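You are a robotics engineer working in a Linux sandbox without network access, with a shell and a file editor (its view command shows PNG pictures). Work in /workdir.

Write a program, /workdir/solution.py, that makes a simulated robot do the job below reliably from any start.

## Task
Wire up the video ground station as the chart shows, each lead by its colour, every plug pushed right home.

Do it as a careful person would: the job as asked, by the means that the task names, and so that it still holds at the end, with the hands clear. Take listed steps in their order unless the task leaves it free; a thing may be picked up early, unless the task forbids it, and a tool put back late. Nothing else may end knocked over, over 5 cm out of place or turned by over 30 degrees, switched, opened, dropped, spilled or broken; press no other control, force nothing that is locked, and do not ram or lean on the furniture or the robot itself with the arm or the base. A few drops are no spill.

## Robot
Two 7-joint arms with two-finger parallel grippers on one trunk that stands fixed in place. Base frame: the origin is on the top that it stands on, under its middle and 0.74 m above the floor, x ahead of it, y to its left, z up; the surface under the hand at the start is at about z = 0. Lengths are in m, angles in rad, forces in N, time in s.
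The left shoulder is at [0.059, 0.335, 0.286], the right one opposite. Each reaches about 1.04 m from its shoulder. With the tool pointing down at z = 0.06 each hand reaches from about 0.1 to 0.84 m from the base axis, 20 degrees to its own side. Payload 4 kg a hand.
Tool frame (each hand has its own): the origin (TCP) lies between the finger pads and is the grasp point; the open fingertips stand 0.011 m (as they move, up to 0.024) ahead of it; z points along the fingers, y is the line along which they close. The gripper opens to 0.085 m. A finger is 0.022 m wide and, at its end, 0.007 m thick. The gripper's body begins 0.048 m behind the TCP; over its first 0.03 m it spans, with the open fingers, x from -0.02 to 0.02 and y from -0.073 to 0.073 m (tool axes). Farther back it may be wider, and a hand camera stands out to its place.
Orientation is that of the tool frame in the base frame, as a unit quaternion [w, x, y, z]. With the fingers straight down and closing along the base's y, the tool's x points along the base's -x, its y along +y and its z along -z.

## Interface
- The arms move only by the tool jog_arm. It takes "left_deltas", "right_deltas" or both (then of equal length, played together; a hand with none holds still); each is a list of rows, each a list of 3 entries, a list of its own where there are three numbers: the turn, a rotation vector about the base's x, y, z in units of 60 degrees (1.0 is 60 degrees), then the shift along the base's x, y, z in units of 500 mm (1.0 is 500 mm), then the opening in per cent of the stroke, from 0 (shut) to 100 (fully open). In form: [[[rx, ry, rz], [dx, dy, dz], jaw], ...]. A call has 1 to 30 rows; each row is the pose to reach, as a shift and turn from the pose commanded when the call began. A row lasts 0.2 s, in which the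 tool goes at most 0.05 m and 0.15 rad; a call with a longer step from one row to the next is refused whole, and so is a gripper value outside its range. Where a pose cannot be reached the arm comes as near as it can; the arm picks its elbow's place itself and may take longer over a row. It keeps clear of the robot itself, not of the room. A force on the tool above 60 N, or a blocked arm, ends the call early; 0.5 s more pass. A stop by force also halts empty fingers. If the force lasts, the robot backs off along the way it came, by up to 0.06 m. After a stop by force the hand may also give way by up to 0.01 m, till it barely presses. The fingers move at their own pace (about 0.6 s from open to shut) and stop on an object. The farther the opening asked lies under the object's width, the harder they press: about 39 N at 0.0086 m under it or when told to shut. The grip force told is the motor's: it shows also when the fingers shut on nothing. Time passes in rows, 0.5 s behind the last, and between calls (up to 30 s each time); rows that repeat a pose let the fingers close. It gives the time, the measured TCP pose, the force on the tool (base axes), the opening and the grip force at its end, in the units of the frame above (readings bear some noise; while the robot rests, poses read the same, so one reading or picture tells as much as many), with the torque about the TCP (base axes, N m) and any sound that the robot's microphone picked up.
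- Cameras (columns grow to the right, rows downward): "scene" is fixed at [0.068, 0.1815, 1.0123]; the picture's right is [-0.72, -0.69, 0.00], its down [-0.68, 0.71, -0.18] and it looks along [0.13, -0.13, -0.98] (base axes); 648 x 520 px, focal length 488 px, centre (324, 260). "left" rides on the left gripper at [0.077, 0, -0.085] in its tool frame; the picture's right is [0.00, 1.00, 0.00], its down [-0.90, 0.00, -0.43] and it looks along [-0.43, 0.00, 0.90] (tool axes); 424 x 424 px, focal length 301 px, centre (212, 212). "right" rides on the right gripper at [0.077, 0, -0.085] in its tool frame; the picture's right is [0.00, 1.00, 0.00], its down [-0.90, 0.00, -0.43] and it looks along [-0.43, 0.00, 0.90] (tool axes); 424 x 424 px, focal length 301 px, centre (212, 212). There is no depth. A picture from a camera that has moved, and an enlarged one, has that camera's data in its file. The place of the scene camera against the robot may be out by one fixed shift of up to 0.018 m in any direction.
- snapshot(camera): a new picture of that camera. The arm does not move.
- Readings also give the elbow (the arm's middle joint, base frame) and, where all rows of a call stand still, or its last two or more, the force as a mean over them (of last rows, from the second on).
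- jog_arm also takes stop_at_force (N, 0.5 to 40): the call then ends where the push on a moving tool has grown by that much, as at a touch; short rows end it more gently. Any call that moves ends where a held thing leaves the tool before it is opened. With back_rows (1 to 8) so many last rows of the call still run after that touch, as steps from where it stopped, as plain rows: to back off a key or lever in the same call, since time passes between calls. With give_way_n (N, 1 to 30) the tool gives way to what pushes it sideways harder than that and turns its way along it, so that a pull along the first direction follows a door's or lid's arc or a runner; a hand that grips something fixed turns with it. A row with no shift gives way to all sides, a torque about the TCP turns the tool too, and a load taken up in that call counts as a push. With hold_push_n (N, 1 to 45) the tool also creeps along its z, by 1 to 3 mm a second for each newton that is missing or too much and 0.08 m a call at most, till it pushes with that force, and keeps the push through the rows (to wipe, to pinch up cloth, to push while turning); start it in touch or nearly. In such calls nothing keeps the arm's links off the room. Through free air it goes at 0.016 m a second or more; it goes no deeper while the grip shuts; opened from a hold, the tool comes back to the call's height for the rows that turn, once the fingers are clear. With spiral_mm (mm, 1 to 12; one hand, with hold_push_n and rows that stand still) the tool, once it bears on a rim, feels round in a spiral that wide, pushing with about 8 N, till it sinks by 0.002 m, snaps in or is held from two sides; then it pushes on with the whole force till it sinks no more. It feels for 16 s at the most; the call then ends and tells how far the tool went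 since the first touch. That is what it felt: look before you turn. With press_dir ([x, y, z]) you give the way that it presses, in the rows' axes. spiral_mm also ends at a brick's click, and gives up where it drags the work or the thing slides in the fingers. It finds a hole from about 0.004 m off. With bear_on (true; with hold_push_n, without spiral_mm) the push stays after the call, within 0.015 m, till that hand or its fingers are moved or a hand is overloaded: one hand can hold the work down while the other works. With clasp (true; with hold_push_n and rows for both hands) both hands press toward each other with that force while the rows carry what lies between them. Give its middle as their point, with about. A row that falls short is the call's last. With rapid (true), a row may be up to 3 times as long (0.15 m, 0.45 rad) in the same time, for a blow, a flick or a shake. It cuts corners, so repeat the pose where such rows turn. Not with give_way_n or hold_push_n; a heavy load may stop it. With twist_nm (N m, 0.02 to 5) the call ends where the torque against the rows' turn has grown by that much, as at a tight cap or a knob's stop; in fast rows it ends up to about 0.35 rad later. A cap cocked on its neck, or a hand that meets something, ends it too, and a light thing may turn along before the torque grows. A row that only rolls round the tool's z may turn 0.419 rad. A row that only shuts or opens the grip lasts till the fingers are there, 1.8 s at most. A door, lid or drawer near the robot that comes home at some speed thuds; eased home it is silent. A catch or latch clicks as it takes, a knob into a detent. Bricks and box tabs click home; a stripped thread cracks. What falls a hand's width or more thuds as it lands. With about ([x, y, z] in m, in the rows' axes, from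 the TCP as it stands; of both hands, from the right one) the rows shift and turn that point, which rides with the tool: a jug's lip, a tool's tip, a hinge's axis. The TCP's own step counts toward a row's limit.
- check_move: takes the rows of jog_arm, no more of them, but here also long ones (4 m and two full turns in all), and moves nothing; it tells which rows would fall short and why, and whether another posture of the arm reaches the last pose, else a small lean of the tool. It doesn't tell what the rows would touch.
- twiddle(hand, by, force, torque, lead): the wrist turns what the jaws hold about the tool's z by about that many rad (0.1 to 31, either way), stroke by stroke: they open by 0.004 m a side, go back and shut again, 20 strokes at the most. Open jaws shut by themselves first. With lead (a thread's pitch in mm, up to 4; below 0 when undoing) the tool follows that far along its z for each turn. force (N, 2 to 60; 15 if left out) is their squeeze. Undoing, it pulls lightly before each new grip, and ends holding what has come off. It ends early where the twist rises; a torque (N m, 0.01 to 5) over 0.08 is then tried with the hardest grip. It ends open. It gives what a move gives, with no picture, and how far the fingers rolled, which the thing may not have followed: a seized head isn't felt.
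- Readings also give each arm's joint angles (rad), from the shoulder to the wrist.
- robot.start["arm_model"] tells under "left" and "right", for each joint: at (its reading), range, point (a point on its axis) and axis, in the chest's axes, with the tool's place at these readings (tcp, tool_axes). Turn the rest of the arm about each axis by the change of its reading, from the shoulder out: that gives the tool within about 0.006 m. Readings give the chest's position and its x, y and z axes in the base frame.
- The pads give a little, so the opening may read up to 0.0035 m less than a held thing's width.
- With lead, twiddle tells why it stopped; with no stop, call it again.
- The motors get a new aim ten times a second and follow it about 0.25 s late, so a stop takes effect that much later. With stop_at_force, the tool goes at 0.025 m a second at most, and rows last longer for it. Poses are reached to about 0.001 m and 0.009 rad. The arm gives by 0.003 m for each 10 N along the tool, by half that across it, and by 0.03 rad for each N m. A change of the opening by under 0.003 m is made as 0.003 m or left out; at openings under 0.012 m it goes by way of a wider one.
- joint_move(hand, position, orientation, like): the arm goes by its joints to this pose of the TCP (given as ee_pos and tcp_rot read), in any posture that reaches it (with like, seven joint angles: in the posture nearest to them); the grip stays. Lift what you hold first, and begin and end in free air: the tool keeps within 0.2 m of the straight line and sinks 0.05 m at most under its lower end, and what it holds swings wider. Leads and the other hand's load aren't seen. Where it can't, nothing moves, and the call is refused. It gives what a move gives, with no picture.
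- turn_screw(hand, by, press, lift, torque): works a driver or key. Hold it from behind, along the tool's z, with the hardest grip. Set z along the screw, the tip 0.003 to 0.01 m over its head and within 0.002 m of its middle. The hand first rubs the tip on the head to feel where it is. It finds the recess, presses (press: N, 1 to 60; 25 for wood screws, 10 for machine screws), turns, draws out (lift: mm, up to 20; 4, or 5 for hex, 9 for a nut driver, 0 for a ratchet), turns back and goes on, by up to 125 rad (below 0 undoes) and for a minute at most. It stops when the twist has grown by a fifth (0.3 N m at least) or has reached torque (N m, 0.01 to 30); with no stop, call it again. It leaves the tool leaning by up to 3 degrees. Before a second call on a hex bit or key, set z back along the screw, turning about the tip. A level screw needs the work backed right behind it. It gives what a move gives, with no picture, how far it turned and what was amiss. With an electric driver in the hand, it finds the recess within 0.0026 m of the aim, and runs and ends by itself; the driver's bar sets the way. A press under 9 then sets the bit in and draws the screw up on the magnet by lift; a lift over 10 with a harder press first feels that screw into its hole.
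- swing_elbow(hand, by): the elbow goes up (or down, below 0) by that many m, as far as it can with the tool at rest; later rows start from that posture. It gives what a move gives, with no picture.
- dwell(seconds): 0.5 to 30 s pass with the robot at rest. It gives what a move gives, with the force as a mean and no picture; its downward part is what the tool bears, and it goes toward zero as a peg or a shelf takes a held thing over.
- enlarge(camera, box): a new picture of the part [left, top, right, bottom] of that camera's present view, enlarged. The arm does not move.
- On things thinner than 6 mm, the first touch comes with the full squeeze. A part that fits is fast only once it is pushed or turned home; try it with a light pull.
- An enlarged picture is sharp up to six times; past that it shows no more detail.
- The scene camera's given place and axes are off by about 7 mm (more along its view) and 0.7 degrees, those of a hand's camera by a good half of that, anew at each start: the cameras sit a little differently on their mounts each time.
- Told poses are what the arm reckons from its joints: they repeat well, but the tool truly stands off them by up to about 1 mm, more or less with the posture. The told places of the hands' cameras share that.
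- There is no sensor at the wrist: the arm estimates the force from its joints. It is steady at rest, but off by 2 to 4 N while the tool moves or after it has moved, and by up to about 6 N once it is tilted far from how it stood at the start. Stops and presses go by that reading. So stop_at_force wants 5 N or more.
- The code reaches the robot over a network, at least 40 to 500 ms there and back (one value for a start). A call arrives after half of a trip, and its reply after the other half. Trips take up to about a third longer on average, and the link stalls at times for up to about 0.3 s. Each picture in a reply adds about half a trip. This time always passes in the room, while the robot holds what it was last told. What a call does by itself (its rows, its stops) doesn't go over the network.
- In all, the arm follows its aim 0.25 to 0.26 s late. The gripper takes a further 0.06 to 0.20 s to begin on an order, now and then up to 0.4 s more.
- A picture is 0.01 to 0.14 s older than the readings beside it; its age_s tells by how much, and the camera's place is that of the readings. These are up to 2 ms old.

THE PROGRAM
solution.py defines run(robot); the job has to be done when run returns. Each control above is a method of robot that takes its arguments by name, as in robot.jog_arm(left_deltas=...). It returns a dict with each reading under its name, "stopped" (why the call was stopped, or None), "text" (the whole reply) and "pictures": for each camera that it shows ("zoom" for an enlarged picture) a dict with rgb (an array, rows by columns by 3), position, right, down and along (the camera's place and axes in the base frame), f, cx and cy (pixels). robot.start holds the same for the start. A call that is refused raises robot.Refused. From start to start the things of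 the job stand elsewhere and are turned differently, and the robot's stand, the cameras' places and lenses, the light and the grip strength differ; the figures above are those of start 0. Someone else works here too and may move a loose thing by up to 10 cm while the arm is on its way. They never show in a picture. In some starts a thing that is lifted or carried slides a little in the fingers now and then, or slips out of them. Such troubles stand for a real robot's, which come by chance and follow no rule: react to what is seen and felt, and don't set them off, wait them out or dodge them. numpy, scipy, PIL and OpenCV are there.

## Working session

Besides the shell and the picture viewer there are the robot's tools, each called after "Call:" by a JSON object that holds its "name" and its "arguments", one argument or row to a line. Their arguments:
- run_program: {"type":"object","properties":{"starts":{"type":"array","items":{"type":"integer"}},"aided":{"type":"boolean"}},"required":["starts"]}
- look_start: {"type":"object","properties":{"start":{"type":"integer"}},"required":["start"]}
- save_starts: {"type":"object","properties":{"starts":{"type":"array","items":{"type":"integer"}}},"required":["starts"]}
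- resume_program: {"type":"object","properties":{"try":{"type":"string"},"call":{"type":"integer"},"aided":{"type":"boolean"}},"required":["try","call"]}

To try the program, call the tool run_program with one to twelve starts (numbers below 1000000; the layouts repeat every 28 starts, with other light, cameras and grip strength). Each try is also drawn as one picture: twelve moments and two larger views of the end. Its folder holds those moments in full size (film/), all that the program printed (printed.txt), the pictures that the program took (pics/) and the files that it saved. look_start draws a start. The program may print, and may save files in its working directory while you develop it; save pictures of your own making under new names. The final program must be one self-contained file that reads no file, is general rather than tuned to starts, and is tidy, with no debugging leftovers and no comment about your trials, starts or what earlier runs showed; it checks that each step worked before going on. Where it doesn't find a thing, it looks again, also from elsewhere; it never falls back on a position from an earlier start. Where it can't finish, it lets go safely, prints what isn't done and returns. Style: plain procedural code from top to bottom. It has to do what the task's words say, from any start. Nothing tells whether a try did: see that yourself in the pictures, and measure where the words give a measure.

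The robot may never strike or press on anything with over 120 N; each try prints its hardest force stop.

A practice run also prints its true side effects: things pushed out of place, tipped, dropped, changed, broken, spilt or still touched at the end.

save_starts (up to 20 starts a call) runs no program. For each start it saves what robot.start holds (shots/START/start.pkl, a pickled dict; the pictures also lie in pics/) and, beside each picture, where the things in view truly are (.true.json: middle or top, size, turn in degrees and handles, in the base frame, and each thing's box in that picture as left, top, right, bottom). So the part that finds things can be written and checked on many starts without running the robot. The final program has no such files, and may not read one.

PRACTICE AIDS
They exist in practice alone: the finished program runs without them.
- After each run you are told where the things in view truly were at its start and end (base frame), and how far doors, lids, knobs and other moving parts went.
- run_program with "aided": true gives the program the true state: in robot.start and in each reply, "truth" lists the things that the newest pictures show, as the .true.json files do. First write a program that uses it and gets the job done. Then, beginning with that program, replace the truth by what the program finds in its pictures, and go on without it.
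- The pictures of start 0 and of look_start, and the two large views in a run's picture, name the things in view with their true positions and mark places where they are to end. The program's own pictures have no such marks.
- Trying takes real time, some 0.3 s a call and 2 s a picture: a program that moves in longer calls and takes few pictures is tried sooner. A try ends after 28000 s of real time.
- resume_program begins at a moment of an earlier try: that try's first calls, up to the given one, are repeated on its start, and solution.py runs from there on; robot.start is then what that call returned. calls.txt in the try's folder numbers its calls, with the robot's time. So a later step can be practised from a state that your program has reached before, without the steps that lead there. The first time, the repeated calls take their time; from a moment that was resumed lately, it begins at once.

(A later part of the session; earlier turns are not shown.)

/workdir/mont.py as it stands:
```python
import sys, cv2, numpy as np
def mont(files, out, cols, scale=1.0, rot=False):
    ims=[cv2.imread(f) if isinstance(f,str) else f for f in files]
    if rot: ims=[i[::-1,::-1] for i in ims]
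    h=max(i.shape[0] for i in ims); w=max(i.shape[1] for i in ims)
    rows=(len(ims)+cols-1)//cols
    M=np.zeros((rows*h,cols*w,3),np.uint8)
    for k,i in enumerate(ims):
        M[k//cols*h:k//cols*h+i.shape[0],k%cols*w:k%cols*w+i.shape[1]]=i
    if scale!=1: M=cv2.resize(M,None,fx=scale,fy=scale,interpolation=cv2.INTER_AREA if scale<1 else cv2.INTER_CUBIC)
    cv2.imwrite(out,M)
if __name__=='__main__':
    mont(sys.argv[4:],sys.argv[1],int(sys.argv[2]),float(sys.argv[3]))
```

View /workdir/v/a.png

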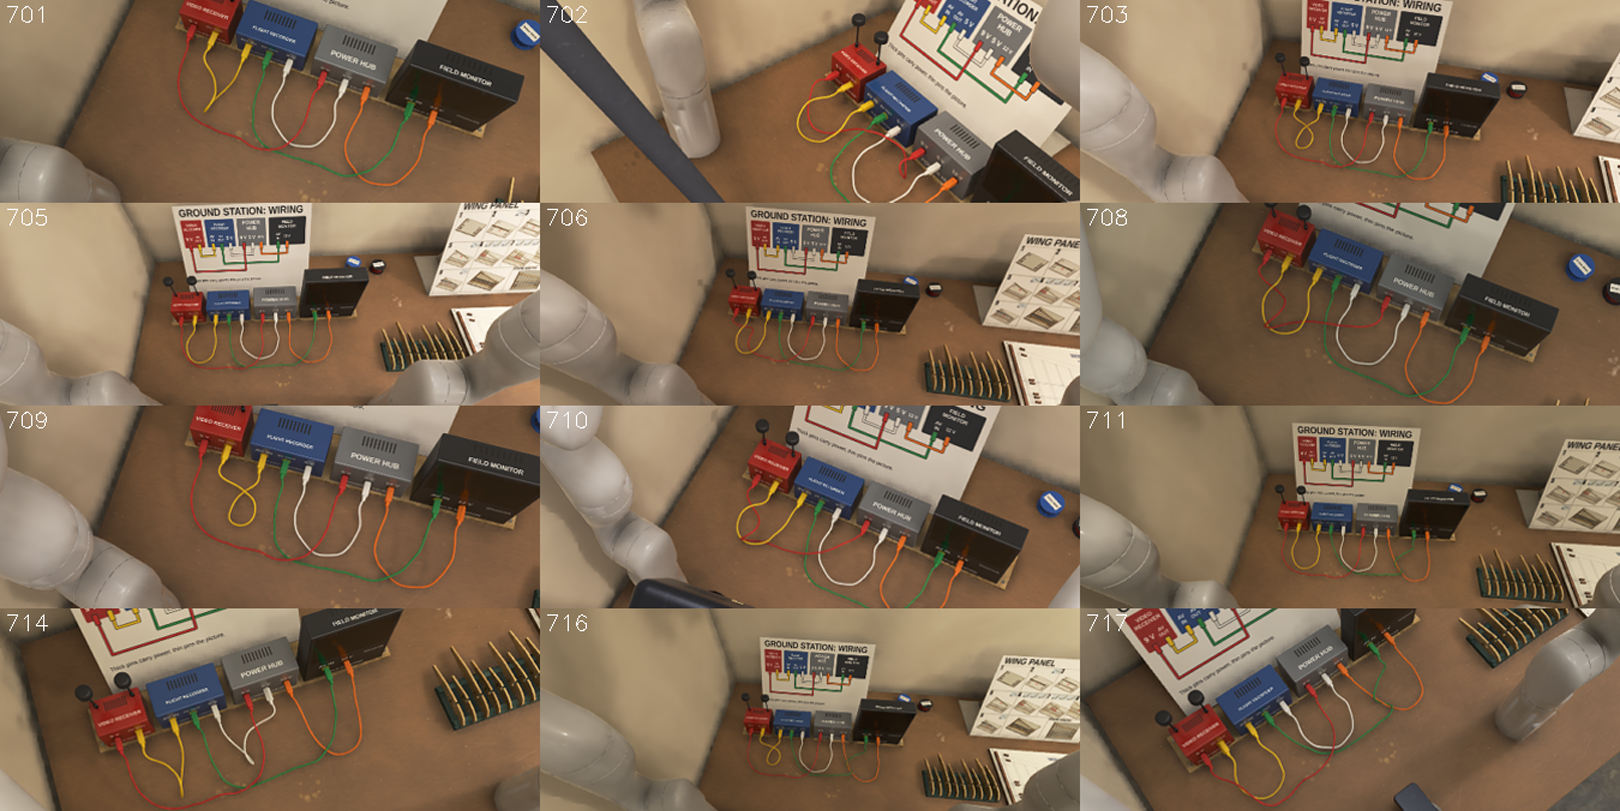

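Call:
{"name": "run_program", "arguments": {
  "starts": [718,719,720,723,726,728,732,740,741,750,755,771]
}}

```text
start 718: the program ran to its end; ended at 780 s after 359 calls; force stops 0; side effects: none; picture: runs/035_start718/film.png
truly, at the start (base frame, m): white power lead middle [0.271, 0.38, 0.003]; white power plug middle [0.364, 0.395, 0.006], turned -96.0 degrees; white power plug middle [0.358, 0.346, 0.006], turned -96.0 degrees; green video lead middle [0.177, 0.179, 0.002]; green video plug middle [0.3, 0.19, 0.006], turned -96.0 degrees; green video plug middle [0.294, 0.14, 0.006], turned -96.0 degrees; orange power lead middle [0.211, 0.051, 0.002]; orange power plug middle [0.31, 0.077, 0.006], turned -89.0 degrees; orange power plug middle [0.311, 0.027, 0.006], turned -89.0 degrees; red power lead middle [0.232, -0.019, 0.003]; red power plug middle [0.361, -0.059, 0.006], turned -118.0 degrees; red power plug middle [0.337, -0.103, 0.006], turned -118.0 degrees; yellow video lead middle [0.142, -0.23, 0.003]; yellow video plug middle [0.237, -0.248, 0.006], turned -116.0 degrees; yellow video plug middle [0.215, -0.293, 0.006], turned -116.0 degrees; wiring chart middle [0.587, 0.017, 0.133], turned -89.0 degrees
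truly, at the end (base frame, m): white power lead middle [0.291, 0.025, 0.023]; white power plug middle [0.376, 0.082, 0.048], turned -90.0 degrees; white power plug middle [0.376, -0.03, 0.048], turned -90.0 degrees; green video lead middle [0.264, -0.016, 0.018]; green video plug middle [0.379, 0.125, 0.048], turned -90.0 degrees; green video plug middle [0.378, -0.16, 0.048], turned -90.0 degrees; orange power lead middle [0.28, -0.138, 0.024]; orange power plug middle [0.376, -0.073, 0.048], turned -90.0 degrees; orange power plug middle [0.376, -0.205, 0.048], turned -90.0 degrees; red power lead middle [0.256, 0.149, 0.019]; red power plug middle [0.376, 0.282, 0.048], turned -90.0 degrees; red power plug middle [0.376, 0.013, 0.048], turned -90.0 degrees; yellow video lead middle [0.29, 0.207, 0.024]; yellow video plug middle [0.379, 0.238, 0.048], turned -90.0 degrees; yellow video plug middle [0.379, 0.168, 0.048], turned -90.0 degrees

start 719: the program ran to its end; ended at 994 s after 486 calls; force stops 0; side effects: none; picture: runs/035_start719/film.png
truly, at the start (base frame, m): white power lead middle [0.278, 0.38, 0.003]; white power plug middle [0.367, 0.411, 0.006], turned -86.0 degrees; white power plug middle [0.371, 0.361, 0.006], turned -86.0 degrees; green video lead middle [0.121, 0.138, 0.002]; green video plug middle [0.256, 0.194, 0.006], turned -76.0 degrees; green video plug middle [0.222, 0.128, 0.006], turned -78.0 degrees; orange power lead middle [0.241, 0.053, 0.002]; orange power plug middle [0.345, 0.046, 0.006], turned -103.0 degrees; orange power plug middle [0.327, 0.001, 0.006], turned -109.0 degrees; red power lead middle [0.219, -0.139, 0.004]; red power plug middle [0.332, -0.094, 0.006], turned -81.0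 degrees; red power plug middle [0.338, -0.144, 0.006], turned -82.0 degrees; yellow video lead middle [0.24, -0.261, 0.004]; yellow video plug middle [0.338, -0.263, 0.006], turned -102.0 degrees; yellow video plug middle [0.322, -0.31, 0.006], turned -106.0 degrees; wiring chart middle [0.586, 0.06, 0.133], turned -90.0 degrees
truly, at the end (base frame, m): white power lead middle [0.291, 0.025, 0.022]; white power plug middle [0.376, 0.082, 0.048], turned -90.0 degrees; white power plug middle [0.376, -0.03, 0.047], turned -90.0 degrees; green video lead middle [0.265, -0.016, 0.018]; green video plug middle [0.379, 0.125, 0.048], turned -90.0 degrees; green video plug middle [0.378, -0.16, 0.048], turned -90.0 degrees; orange power lead middle [0.28, -0.139, 0.024]; orange power plug middle [0.376, -0.073, 0.048], turned -90.0 degrees; orange power plug middle [0.376, -0.205, 0.048], turned -90.0 degrees; red power lead middle [0.268, 0.133, 0.016]; red power plug middle [0.376, 0.282, 0.048], turned -90.0 degrees; red power plug middle [0.376, 0.013, 0.048], turned -90.0 degrees; yellow video lead middle [0.305, 0.189, 0.037]; yellow video plug middle [0.378, 0.238, 0.048], turned 90.0 degrees; yellow video plug middle [0.379, 0.168, 0.048], turned 90.0 degrees

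start 720: the program ran to its end; ended at 865 s after 445 calls; force stops 0; side effects: none; picture: runs/035_start720/film.png
truly, at the start (base frame, m): white power lead middle [0.236, 0.336, 0.004]; white power plug middle [0.331, 0.33, 0.006], turned -111.0 degrees; white power plug middle [0.312, 0.282, 0.006], turned -108.0 degrees; green video lead middle [0.232, 0.228, 0.003]; green video plug middle [0.358, 0.234, 0.006], turned -99.0 degrees; green video plug middle [0.346, 0.183, 0.006], turned -94.0 degrees; orange power lead middle [0.216, 0.125, 0.003]; orange power plug middle [0.315, 0.132, 0.006], turned -103.0 degrees; orange power plug middle [0.313, 0.075, 0.006], turned -106.0 degrees; red power lead middle [0.19, -0.004, 0.002]; red power plug middle [0.304, -0.046, 0.006], turned -122.0 degrees; red power plug middle [0.277, -0.088, 0.006], turned -122.0 degrees; yellow video lead middle [0.209, -0.227, 0.003]; yellow video plug middle [0.298, -0.191, 0.006], turned -83.0 degrees; yellow video plug middle [0.304, -0.24, 0.006], turned -83.0 degrees; wiring chart middle [0.586, 0.06, 0.133], turned -90.0 degrees
truly, at the end (base frame, m): white power lead middle [0.291, 0.026, 0.023]; white power plug middle [0.376, 0.082, 0.048], turned -90.0 degrees; white power plug middle [0.376, -0.03, 0.048], turned -90.0 degrees; green video lead middle [0.273, -0.024, 0.019]; green video plug middle [0.379, 0.125, 0.048], turned -90.0 degrees; green video plug middle [0.378, -0.16, 0.048], turned -90.0 degrees; orange power lead middle [0.282, -0.151, 0.022]; orange power plug middle [0.376, -0.073, 0.048], turned -90.0 degrees; orange power plug middle [0.376, -0.205, 0.048], turned -90.0 degrees; red power lead middle [0.265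, 0.138, 0.024]; red power plug middle [0.376, 0.282, 0.048], turned 90.0 degrees; red power plug middle [0.376, 0.013, 0.048], turned -91.0 degrees; yellow video lead middle [0.296, 0.2, 0.032]; yellow video plug middle [0.379, 0.168, 0.048], turned 72.0 degrees; yellow video plug middle [0.379, 0.238, 0.048], turned -90.0 degrees

start 723: the program ran to its end; ended at 889 s after 416 calls; force stops 0; side effects: none; picture: runs/035_start723/film.png
truly, at the start (base frame, m): white power lead middle [0.305, 0.349, 0.003]; white power plug middle [0.395, 0.378, 0.006], turned -88.0 degrees; white power plug middle [0.397, 0.328, 0.006], turned -88.0 degrees; green video lead middle [0.264, 0.194, 0.002]; green video plug middle [0.363, 0.268, 0.006], turned -65.0 degrees; green video plug middle [0.384, 0.223, 0.006], turned -65.0 degrees; orange power lead middle [0.231, 0.058, 0.002]; orange power plug middle [0.333, 0.063, 0.006], turned -101.0 degrees; orange power plug middle [0.323, 0.014, 0.006], turned -101.0 degrees; red power lead middle [0.224, -0.109, 0.002]; red power plug middle [0.337, -0.065, 0.006], turned -81.0 degrees; red power plug middle [0.346, -0.114, 0.006], turned -81.0 degrees; yellow video lead middle [0.281, -0.232, 0.003]; yellow video plug middle [0.376, -0.244, 0.006], turned -112.0 degrees; yellow video plug middle [0.358, -0.29, 0.006], turned -112.0 degrees; wiring chart middle [0.636, 0.11, 0.133], turned -90.0 degrees
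truly, at the end (base frame, m): white power lead middle [0.34, 0.074, 0.024]; white power plug middle [0.426, 0.132, 0.048], turned -90.0 degrees; white power plug middle [0.426, 0.02, 0.048], turned -89.0 degrees; green video lead middle [0.313, 0.033, 0.018]; green video plug middle [0.429, 0.175, 0.048], turned -90.0 degrees; green video plug middle [0.428, -0.11, 0.048], turned -90.0 degrees; orange power lead middle [0.331, -0.09, 0.024]; orange power plug middle [0.426, -0.023, 0.048], turned -90.0 degrees; orange power plug middle [0.426, -0.155, 0.048], turned -90.0 degrees; red power lead middle [0.313, 0.194, 0.017]; red power plug middle [0.426, 0.332, 0.048], turned -90.0 degrees; red power plug middle [0.426, 0.063, 0.048], turned -90.0 degrees; yellow video lead middle [0.34, 0.252, 0.024]; yellow video plug middle [0.429, 0.288, 0.048], turned -90.0 degrees; yellow video plug middle [0.428, 0.218, 0.048], turned -91.0 degrees

start 726: the program ran to its end; ended at 1094 s after 530 calls; force stops 0; side effects: none; picture: runs/035_start726/film.png
truly, at the start (base frame, m): white power lead middle [0.262, 0.41, 0.003]; white power plug middle [0.346, 0.451, 0.006], turned -79.0 degrees; white power plug middle [0.356, 0.402, 0.006], turned -79.0 degrees; green video lead middle [0.119, 0.171, 0.003]; green video plug middle [0.213, 0.251, 0.006], turned -60.0 degrees; green video plug middle [0.238, 0.208, 0.006], turned -62.0 degrees; orange power lead middle [0.206, 0.099, 0.002]; orange power plug middle [0.301, 0.139, 0.006], turned -82.0 degrees; orange power plug middle [0.309, 0.089, 0.006], turned -82.0 degrees; red power lead middle [0.195, -0.029, 0.002]; red power plug middle [0.299, 0.034, 0.006], turned -71.0 degrees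; red power plug middle [0.315, -0.013, 0.006], turned -71.0 degrees; yellow video lead middle [0.211, -0.22, 0.003]; yellow video plug middle [0.275, -0.148, 0.006], turned -57.0 degrees; yellow video plug middle [0.302, -0.19, 0.006], turned -57.0 degrees; wiring chart middle [0.536, 0.11, 0.133], turned -90.0 degrees
truly, at the end (base frame, m): white power lead middle [0.241, 0.074, 0.023]; white power plug middle [0.326, 0.132, 0.048], turned -90.0 degrees; white power plug middle [0.326, 0.02, 0.048], turned -90.0 degrees; green video lead middle [0.214, 0.044, 0.018]; green video plug middle [0.329, 0.175, 0.048], turned -90.0 degrees; green video plug middle [0.328, -0.11, 0.048], turned -90.0 degrees; orange power lead middle [0.23, -0.088, 0.024]; orange power plug middle [0.326, -0.023, 0.048], turned -90.0 degrees; orange power plug middle [0.326, -0.155, 0.048], turned -90.0 degrees; red power lead middle [0.217, 0.193, 0.033]; red power plug middle [0.326, 0.332, 0.048], turned 90.0 degrees; red power plug middle [0.326, 0.063, 0.048], turned -90.0 degrees; yellow video lead middle [0.247, 0.248, 0.031]; yellow video plug middle [0.329, 0.218, 0.048], turned -89.0 degrees; yellow video plug middle [0.329, 0.288, 0.048], turned -90.0 degrees

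start 728: the program ran to its end; ended at 745 s after 385 calls; force stops 0; side effects: none; picture: runs/035_start728/film.png
truly, at the start (base frame, m): white power lead middle [0.249, 0.396, 0.003]; white power plug middle [0.339, 0.367, 0.006], turned -123.0 degrees; white power plug middle [0.312, 0.325, 0.006], turned -123.0 degrees; green video lead middle [0.114, 0.078, 0.003]; green video plug middle [0.201, 0.173, 0.006], turned -54.0 degrees; green video plug middle [0.225, 0.121, 0.006], turned -52.0 degrees; orange power lead middle [0.203, -0.017, 0.004]; orange power plug middle [0.306, -0.006, 0.006], turned -95.0 degrees; orange power plug middle [0.298, -0.056, 0.006], turned -101.0 degrees; red power lead middle [0.194, -0.149, 0.002]; red power plug middle [0.316, -0.139, 0.006], turned -94.0 degrees; red power plug middle [0.307, -0.188, 0.006], turned -100.0 degrees; yellow video lead middle [0.262, -0.251, 0.003]; yellow video plug middle [0.358, -0.24, 0.006], turned -99.0 degrees; yellow video plug middle [0.35, -0.29, 0.006], turned -99.0 degrees; wiring chart middle [0.586, 0.06, 0.133], turned -90.0 degrees
truly, at the end (base frame, m): white power lead middle [0.291, 0.025, 0.023]; white power plug middle [0.376, 0.082, 0.048], turned -90.0 degrees; white power plug middle [0.376, -0.03, 0.048], turned -90.0 degrees; green video lead middle [0.268, -0.022, 0.017]; green video plug middle [0.379, 0.125, 0.048], turned -90.0 degrees; green video plug middle [0.378, -0.16, 0.048], turned -90.0 degrees; orange power lead middle [0.281, -0.136, 0.023]; orange power plug middle [0.376, -0.073, 0.048], turned -90.0 degrees; orange power plug middle [0.376, -0.205, 0.048], turned -90.0 degrees; red power lead middle [0.269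, 0.158, 0.03]; red power plug middle [0.376, 0.282, 0.048], turned 90.0 degrees; red power plug middle [0.376, 0.013, 0.048], turned -90.0 degrees; yellow video lead middle [0.314, 0.176, 0.042]; yellow video plug middle [0.379, 0.168, 0.048], turned -90.0 degrees; yellow video plug middle [0.379, 0.238, 0.048], turned -90.0 degrees

start 732: the program ran to its end; ended at 806 s after 443 calls; force stops 0; side effects: none; picture: runs/035_start732/film.png
truly, at the start (base frame, m): white power lead middle [0.214, 0.332, 0.003]; white power plug middle [0.287, 0.392, 0.006], turned -66.0 degrees; white power plug middle [0.307, 0.346, 0.006], turned -66.0 degrees; green video lead middle [0.144, 0.142, 0.002]; green video plug middle [0.261, 0.182, 0.006], turned -83.0 degrees; green video plug middle [0.267, 0.132, 0.006], turned -83.0 degrees; orange power lead middle [0.223, -0.059, 0.004]; orange power plug middle [0.285, 0.019, 0.006], turned -55.0 degrees; orange power plug middle [0.315, -0.012, 0.006], turned -46.0 degrees; red power lead middle [0.24, -0.098, 0.002]; red power plug middle [0.356, -0.065, 0.006], turned -85.0 degrees; red power plug middle [0.359, -0.114, 0.006], turned -86.0 degrees; yellow video lead middle [0.239, -0.157, 0.005]; yellow video plug middle [0.336, -0.165, 0.006], turned -108.0 degrees; yellow video plug middle [0.317, -0.211, 0.006], turned -110.0 degrees; wiring chart middle [0.586, 0.06, 0.133], turned -90.0 degrees
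truly, at the end (base frame, m): white power lead middle [0.291, 0.024, 0.023]; white power plug middle [0.376, 0.082, 0.048], turned -90.0 degrees; white power plug middle [0.376, -0.03, 0.048], turned -90.0 degrees; green video lead middle [0.263, -0.018, 0.018]; green video plug middle [0.378, 0.125, 0.048], turned -90.0 degrees; green video plug middle [0.378, -0.16, 0.048], turned -90.0 degrees; orange power lead middle [0.281, -0.139, 0.024]; orange power plug middle [0.376, -0.073, 0.048], turned -90.0 degrees; orange power plug middle [0.376, -0.205, 0.048], turned -90.0 degrees; red power lead middle [0.263, 0.151, 0.017]; red power plug middle [0.376, 0.282, 0.048], turned -90.0 degrees; red power plug middle [0.376, 0.013, 0.048], turned -90.0 degrees; yellow video lead middle [0.305, 0.192, 0.027]; yellow video plug middle [0.379, 0.168, 0.048], turned -90.0 degrees; yellow video plug middle [0.379, 0.238, 0.048], turned -90.0 degrees

start 740: the program ran to its end; ended at 867 s after 406 calls; force stops 0; side effects: none; picture: runs/035_start740/film.png
truly, at the start (base frame, m): white power lead middle [0.246, 0.41, 0.003]; white power plug middle [0.338, 0.429, 0.006], turned -94.0 degrees; white power plug middle [0.335, 0.379, 0.006], turned -94.0 degrees; green video lead middle [0.258, 0.242, 0.002]; green video plug middle [0.379, 0.215, 0.006], turned -114.0 degrees; green video plug middle [0.358, 0.17, 0.006], turned -114.0 degrees; orange power lead middle [0.284, -0.031, 0.002]; orange power plug middle [0.36, 0.039, 0.006], turned -61.0 degrees; orange power plug middle [0.383, -0.005, 0.006], turned -61.0 degrees; red power lead middle [0.265, -0.101, 0.005]; red power plug middle [0.396, -0.065, 0.006], turned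 -84.0 degrees; red power plug middle [0.401, -0.115, 0.006], turned -84.0 degrees; yellow video lead middle [0.24, -0.172, 0.003]; yellow video plug middle [0.335, -0.154, 0.006], turned -95.0 degrees; yellow video plug middle [0.331, -0.204, 0.006], turned -95.0 degrees; wiring chart middle [0.636, 0.11, 0.133], turned -90.0 degrees
truly, at the end (base frame, m): white power lead middle [0.341, 0.075, 0.023]; white power plug middle [0.426, 0.132, 0.048], turned -90.0 degrees; white power plug middle [0.426, 0.02, 0.048], turned -90.0 degrees; green video lead middle [0.314, 0.036, 0.018]; green video plug middle [0.429, 0.175, 0.048], turned -90.0 degrees; green video plug middle [0.428, -0.11, 0.048], turned -90.0 degrees; orange power lead middle [0.33, -0.087, 0.025]; orange power plug middle [0.426, -0.023, 0.048], turned -90.0 degrees; orange power plug middle [0.426, -0.155, 0.048], turned -91.0 degrees; red power lead middle [0.305, 0.192, 0.019]; red power plug middle [0.426, 0.332, 0.048], turned -90.0 degrees; red power plug middle [0.426, 0.063, 0.048], turned -90.0 degrees; yellow video lead middle [0.345, 0.246, 0.035]; yellow video plug middle [0.429, 0.218, 0.048], turned 89.0 degrees; yellow video plug middle [0.429, 0.288, 0.048], turned -90.0 degrees

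start 741: the program ran to its end; ended at 784 s after 414 calls; force stops 0; side effects: none; picture: runs/035_start741/film.png
truly, at the start (base frame, m): white power lead middle [0.177, 0.396, 0.003]; white power plug middle [0.271, 0.402, 0.006], turned -102.0 degrees; white power plug middle [0.261, 0.353, 0.006], turned -102.0 degrees; green video lead middle [0.231, 0.218, 0.002]; green video plug middle [0.354, 0.22, 0.006], turned -101.0 degrees; green video plug middle [0.345, 0.171, 0.006], turned -101.0 degrees; orange power lead middle [0.224, 0.002, 0.002]; orange power plug middle [0.321, 0.034, 0.006], turned -89.0 degrees; orange power plug middle [0.325, -0.016, 0.006], turned -85.0 degrees; red power lead middle [0.197, -0.03, 0.004]; red power plug middle [0.308, -0.071, 0.006], turned -109.0 degrees; red power plug middle [0.287, -0.113, 0.006], turned -116.0 degrees; yellow video lead middle [0.105, -0.15, 0.003]; yellow video plug middle [0.199, -0.127, 0.006], turned -92.0 degrees; yellow video plug middle [0.198, -0.177, 0.006], turned -92.0 degrees; wiring chart middle [0.585, -0.015, 0.133], turned -90.0 degrees
truly, at the end (base frame, m): white power lead middle [0.29, 0.024, 0.024]; white power plug middle [0.376, 0.082, 0.048], turned -89.0 degrees; white power plug middle [0.376, -0.03, 0.048], turned -90.0 degrees; green video lead middle [0.265, -0.009, 0.018]; green video plug middle [0.378, 0.125, 0.048], turned -90.0 degrees; green video plug middle [0.378, -0.16, 0.048], turned -90.0 degrees; orange power lead middle [0.281, -0.14, 0.024]; orange power plug middle [0.376, -0.073, 0.048], turned -90.0 degrees; orange power plug middle [0.376, -0.205, 0.048], turned -90.0 degrees; red power lead middle [0.268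, 0.131, 0.031]; red power plug middle [0.376, 0.282, 0.048], turned 90.0 degrees; red power plug middle [0.376, 0.013, 0.048], turned -90.0 degrees; yellow video lead middle [0.296, 0.201, 0.032]; yellow video plug middle [0.379, 0.168, 0.048], turned 85.0 degrees; yellow video plug middle [0.378, 0.238, 0.048], turned -90.0 degrees

start 750: the program ran to its end; ended at 953 s after 425 calls; force stops 0; side effects: none; picture: runs/035_start750/film.png
truly, at the start (base frame, m): white power lead middle [0.182, 0.412, 0.003]; white power plug middle [0.274, 0.43, 0.006], turned -95.0 degrees; white power plug middle [0.27, 0.38, 0.006], turned -95.0 degrees; green video lead middle [0.222, 0.311, 0.003]; green video plug middle [0.354, 0.262, 0.006], turned -125.0 degrees; green video plug middle [0.325, 0.221, 0.006], turned -125.0 degrees; orange power lead middle [0.222, 0.123, 0.002]; orange power plug middle [0.32, 0.097, 0.006], turned -115.0 degrees; orange power plug middle [0.299, 0.053, 0.006], turned -122.0 degrees; red power lead middle [0.151, 0.011, 0.002]; red power plug middle [0.272, 0.004, 0.006], turned -106.0 degrees; red power plug middle [0.259, -0.045, 0.006], turned -106.0 degrees; yellow video lead middle [0.225, -0.096, 0.003]; yellow video plug middle [0.321, -0.102, 0.006], turned -109.0 degrees; yellow video plug middle [0.305, -0.149, 0.006], turned -109.0 degrees; wiring chart middle [0.588, 0.171, 0.133], turned -90.0 degrees
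truly, at the end (base frame, m): white power lead middle [0.291, 0.124, 0.024]; white power plug middle [0.376, 0.182, 0.048], turned -90.0 degrees; white power plug middle [0.376, 0.07, 0.048], turned -90.0 degrees; green video lead middle [0.256, 0.08, 0.018]; green video plug middle [0.379, 0.225, 0.048], turned -90.0 degrees; green video plug middle [0.378, -0.06, 0.048], turned -90.0 degrees; orange power lead middle [0.28, -0.04, 0.024]; orange power plug middle [0.376, 0.027, 0.048], turned -90.0 degrees; orange power plug middle [0.376, -0.105, 0.048], turned -90.0 degrees; red power lead middle [0.262, 0.246, 0.018]; red power plug middle [0.376, 0.382, 0.048], turned -90.0 degrees; red power plug middle [0.376, 0.113, 0.048], turned -90.0 degrees; yellow video lead middle [0.295, 0.297, 0.034]; yellow video plug middle [0.379, 0.268, 0.048], turned 71.0 degrees; yellow video plug middle [0.379, 0.338, 0.048], turned -90.0 degrees

start 755: the program ran to its end; ended at 851 s after 445 calls; force stops 0; side effects: none; picture: runs/035_start755/film.png
truly, at the start (base frame, m): white power lead middle [0.261, 0.344, 0.003]; white power plug middle [0.353, 0.321, 0.006], turned -117.0 degrees; white power plug middle [0.328, 0.278, 0.006], turned -119.0 degrees; green video lead middle [0.188, 0.248, 0.003]; green video plug middle [0.304, 0.206, 0.006], turned -122.0 degrees; green video plug middle [0.278, 0.159, 0.006], turned -124.0 degrees; orange power lead middle [0.313, -0.044, 0.002]; orange power plug middle [0.384, 0.031, 0.006], turned -59.0 degrees; orange power plug middle [0.411, -0.012, 0.006], turned -58.0 degrees; red power lead middle [0.272, -0.113, 0.004]; red power plug middle [0.394, -0.089, 0.006], turned -92.0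 degrees; red power plug middle [0.388, -0.14, 0.006], turned -88.0 degrees; yellow video lead middle [0.299, -0.225, 0.004]; yellow video plug middle [0.395, -0.232, 0.006], turned -108.0 degrees; yellow video plug middle [0.379, -0.279, 0.006], turned -108.0 degrees; wiring chart middle [0.636, 0.06, 0.133], turned -90.0 degrees
truly, at the end (base frame, m): white power lead middle [0.341, 0.027, 0.023]; white power plug middle [0.426, 0.082, 0.048], turned -90.0 degrees; white power plug middle [0.426, -0.03, 0.048], turned -90.0 degrees; green video lead middle [0.358, -0.045, 0.03]; green video plug middle [0.428, -0.16, 0.048], turned -90.0 degrees; green video plug middle [0.428, 0.125, 0.048], turned -90.0 degrees; orange power lead middle [0.333, -0.14, 0.02]; orange power plug middle [0.426, -0.073, 0.048], turned -90.0 degrees; orange power plug middle [0.426, -0.205, 0.048], turned -90.0 degrees; red power lead middle [0.323, 0.124, 0.017]; red power plug middle [0.426, 0.282, 0.049], turned -89.0 degrees; red power plug middle [0.426, 0.013, 0.048], turned -90.0 degrees; yellow video lead middle [0.359, 0.182, 0.034]; yellow video plug middle [0.428, 0.168, 0.048], turned -90.0 degrees; yellow video plug middle [0.428, 0.238, 0.048], turned -90.0 degrees

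start 771: the program ran to its end; ended at 763 s after 392 calls; force stops 0; side effects: none; picture: runs/035_start771/film.png
truly, at the start (base frame, m): white power lead middle [0.193, 0.395, 0.003]; white power plug middle [0.287, 0.388, 0.006], turned -110.0 degrees; white power plug middle [0.27, 0.341, 0.006], turned -110.0 degrees; green video lead middle [0.219, 0.12, 0.003]; green video plug middle [0.314, 0.199, 0.006], turned -61.0 degrees; green video plug middle [0.338, 0.155, 0.006], turned -61.0 degrees; orange power lead middle [0.235, 0.048, 0.004]; orange power plug middle [0.344, 0.037, 0.006], turned -111.0 degrees; orange power plug middle [0.313, -0.008, 0.006], turned -105.0 degrees; red power lead middle [0.187, -0.062, 0.003]; red power plug middle [0.303, -0.098, 0.006], turned -119.0 degrees; red power plug middle [0.279, -0.144, 0.006], turned -120.0 degrees; yellow video lead middle [0.256, -0.234, 0.003]; yellow video plug middle [0.349, -0.258, 0.006], turned -119.0 degrees; yellow video plug middle [0.325, -0.302, 0.006], turned -119.0 degrees; wiring chart middle [0.586, 0.06, 0.133], turned -90.0 degrees
truly, at the end (base frame, m): white power lead middle [0.291, 0.024, 0.023]; white power plug middle [0.376, 0.082, 0.048], turned -90.0 degrees; white power plug middle [0.376, -0.03, 0.048], turned -89.0 degrees; green video lead middle [0.274, -0.032, 0.022]; green video plug middle [0.379, 0.125, 0.048], turned -90.0 degrees; green video plug middle [0.378, -0.16, 0.048], turned -90.0 degrees; orange power lead middle [0.283, -0.143, 0.033]; orange power plug middle [0.376, -0.073, 0.048], turned -90.0 degrees; orange power plug middle [0.376, -0.205, 0.048], turned -90.0 degrees; red power lead middle [0.263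, 0.151, 0.017]; red power plug middle [0.376, 0.282, 0.048], turned -90.0 degrees; red power plug middle [0.376, 0.013, 0.048], turned -90.0 degrees; yellow video lead middle [0.296, 0.2, 0.032]; yellow video plug middle [0.379, 0.168, 0.048], turned 80.0 degrees; yellow video plug middle [0.379, 0.238, 0.048], turned -90.0 degrees
```

```bash
cd /workdir && grep -H . runs/034_*/printed.txt runs/035_*/printed.txt; cmp solution.py runs/035_start771/solution.py && cmp solution.py final_034.py && echo same; python - <<'E'
import cv2,glob
from mont import mont
ims=[]
for r in sorted(glob.glob('runs/035_*')):
    f=sorted(glob.glob(r+'/film/*'))[-1]; im=cv2.imread(f); h,w=im.shape[:2]
    im=cv2.resize(im[int(h*.15):int(h*.7),int(w*.1):int(w*.95)],None,fx=450/(w*.85),fy=450/(w*.85),interpolation=cv2.INTER_CUBIC); cv2.putText(im,r[-3:],(4,18),0,0.6,(255,255,255),1); ims.append(im)
mont(ims,'v/a.png',3,1.2)
E
```

```text
same
```

View /workdir/v/a.png

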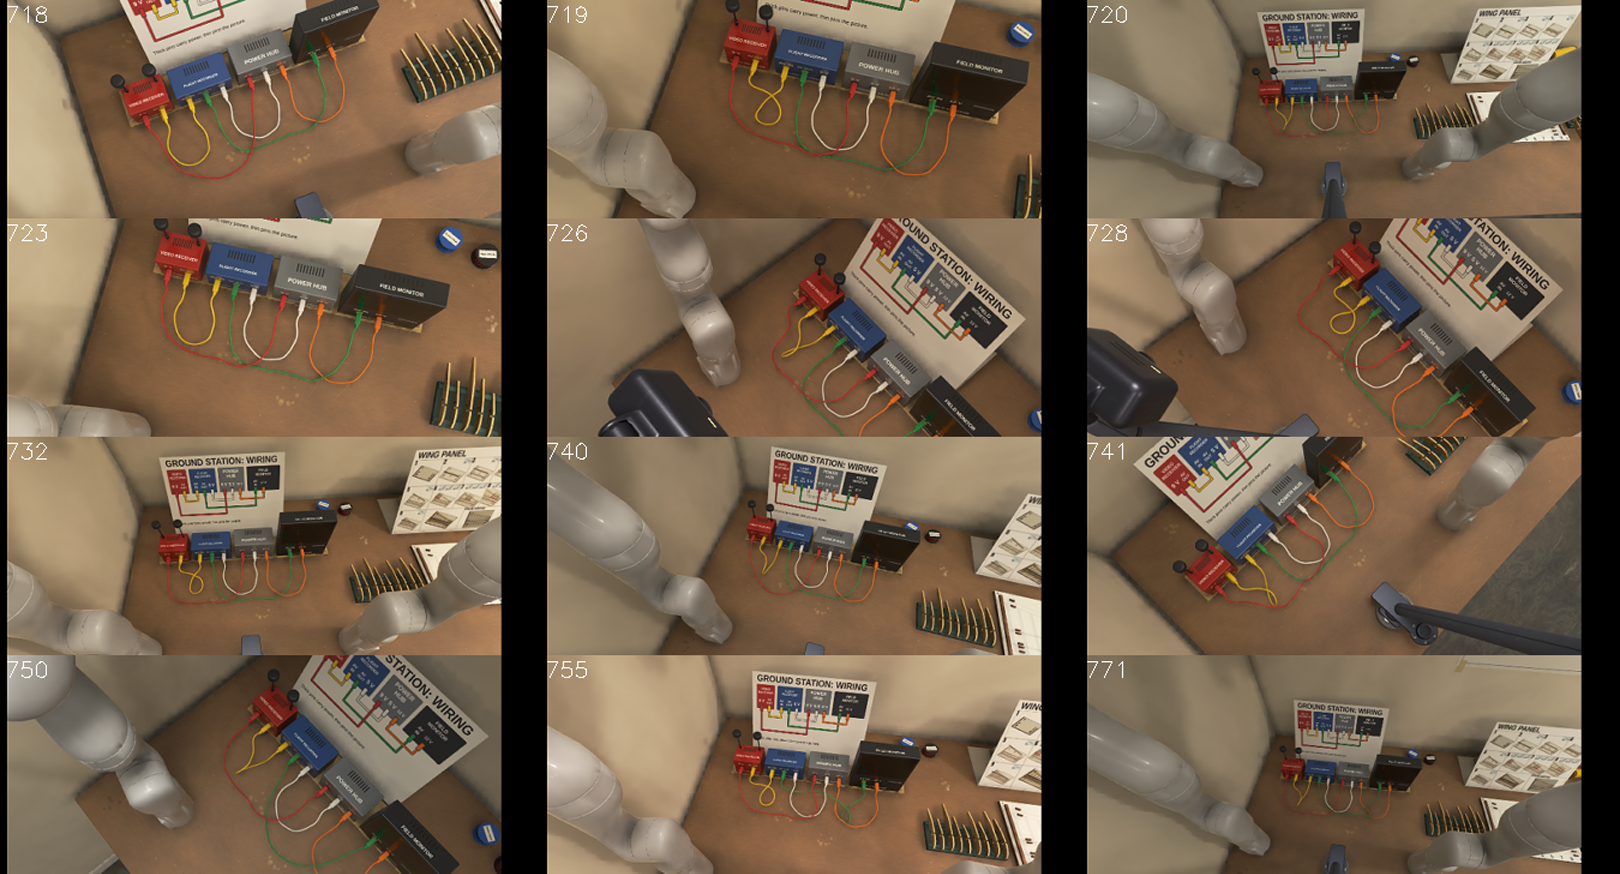

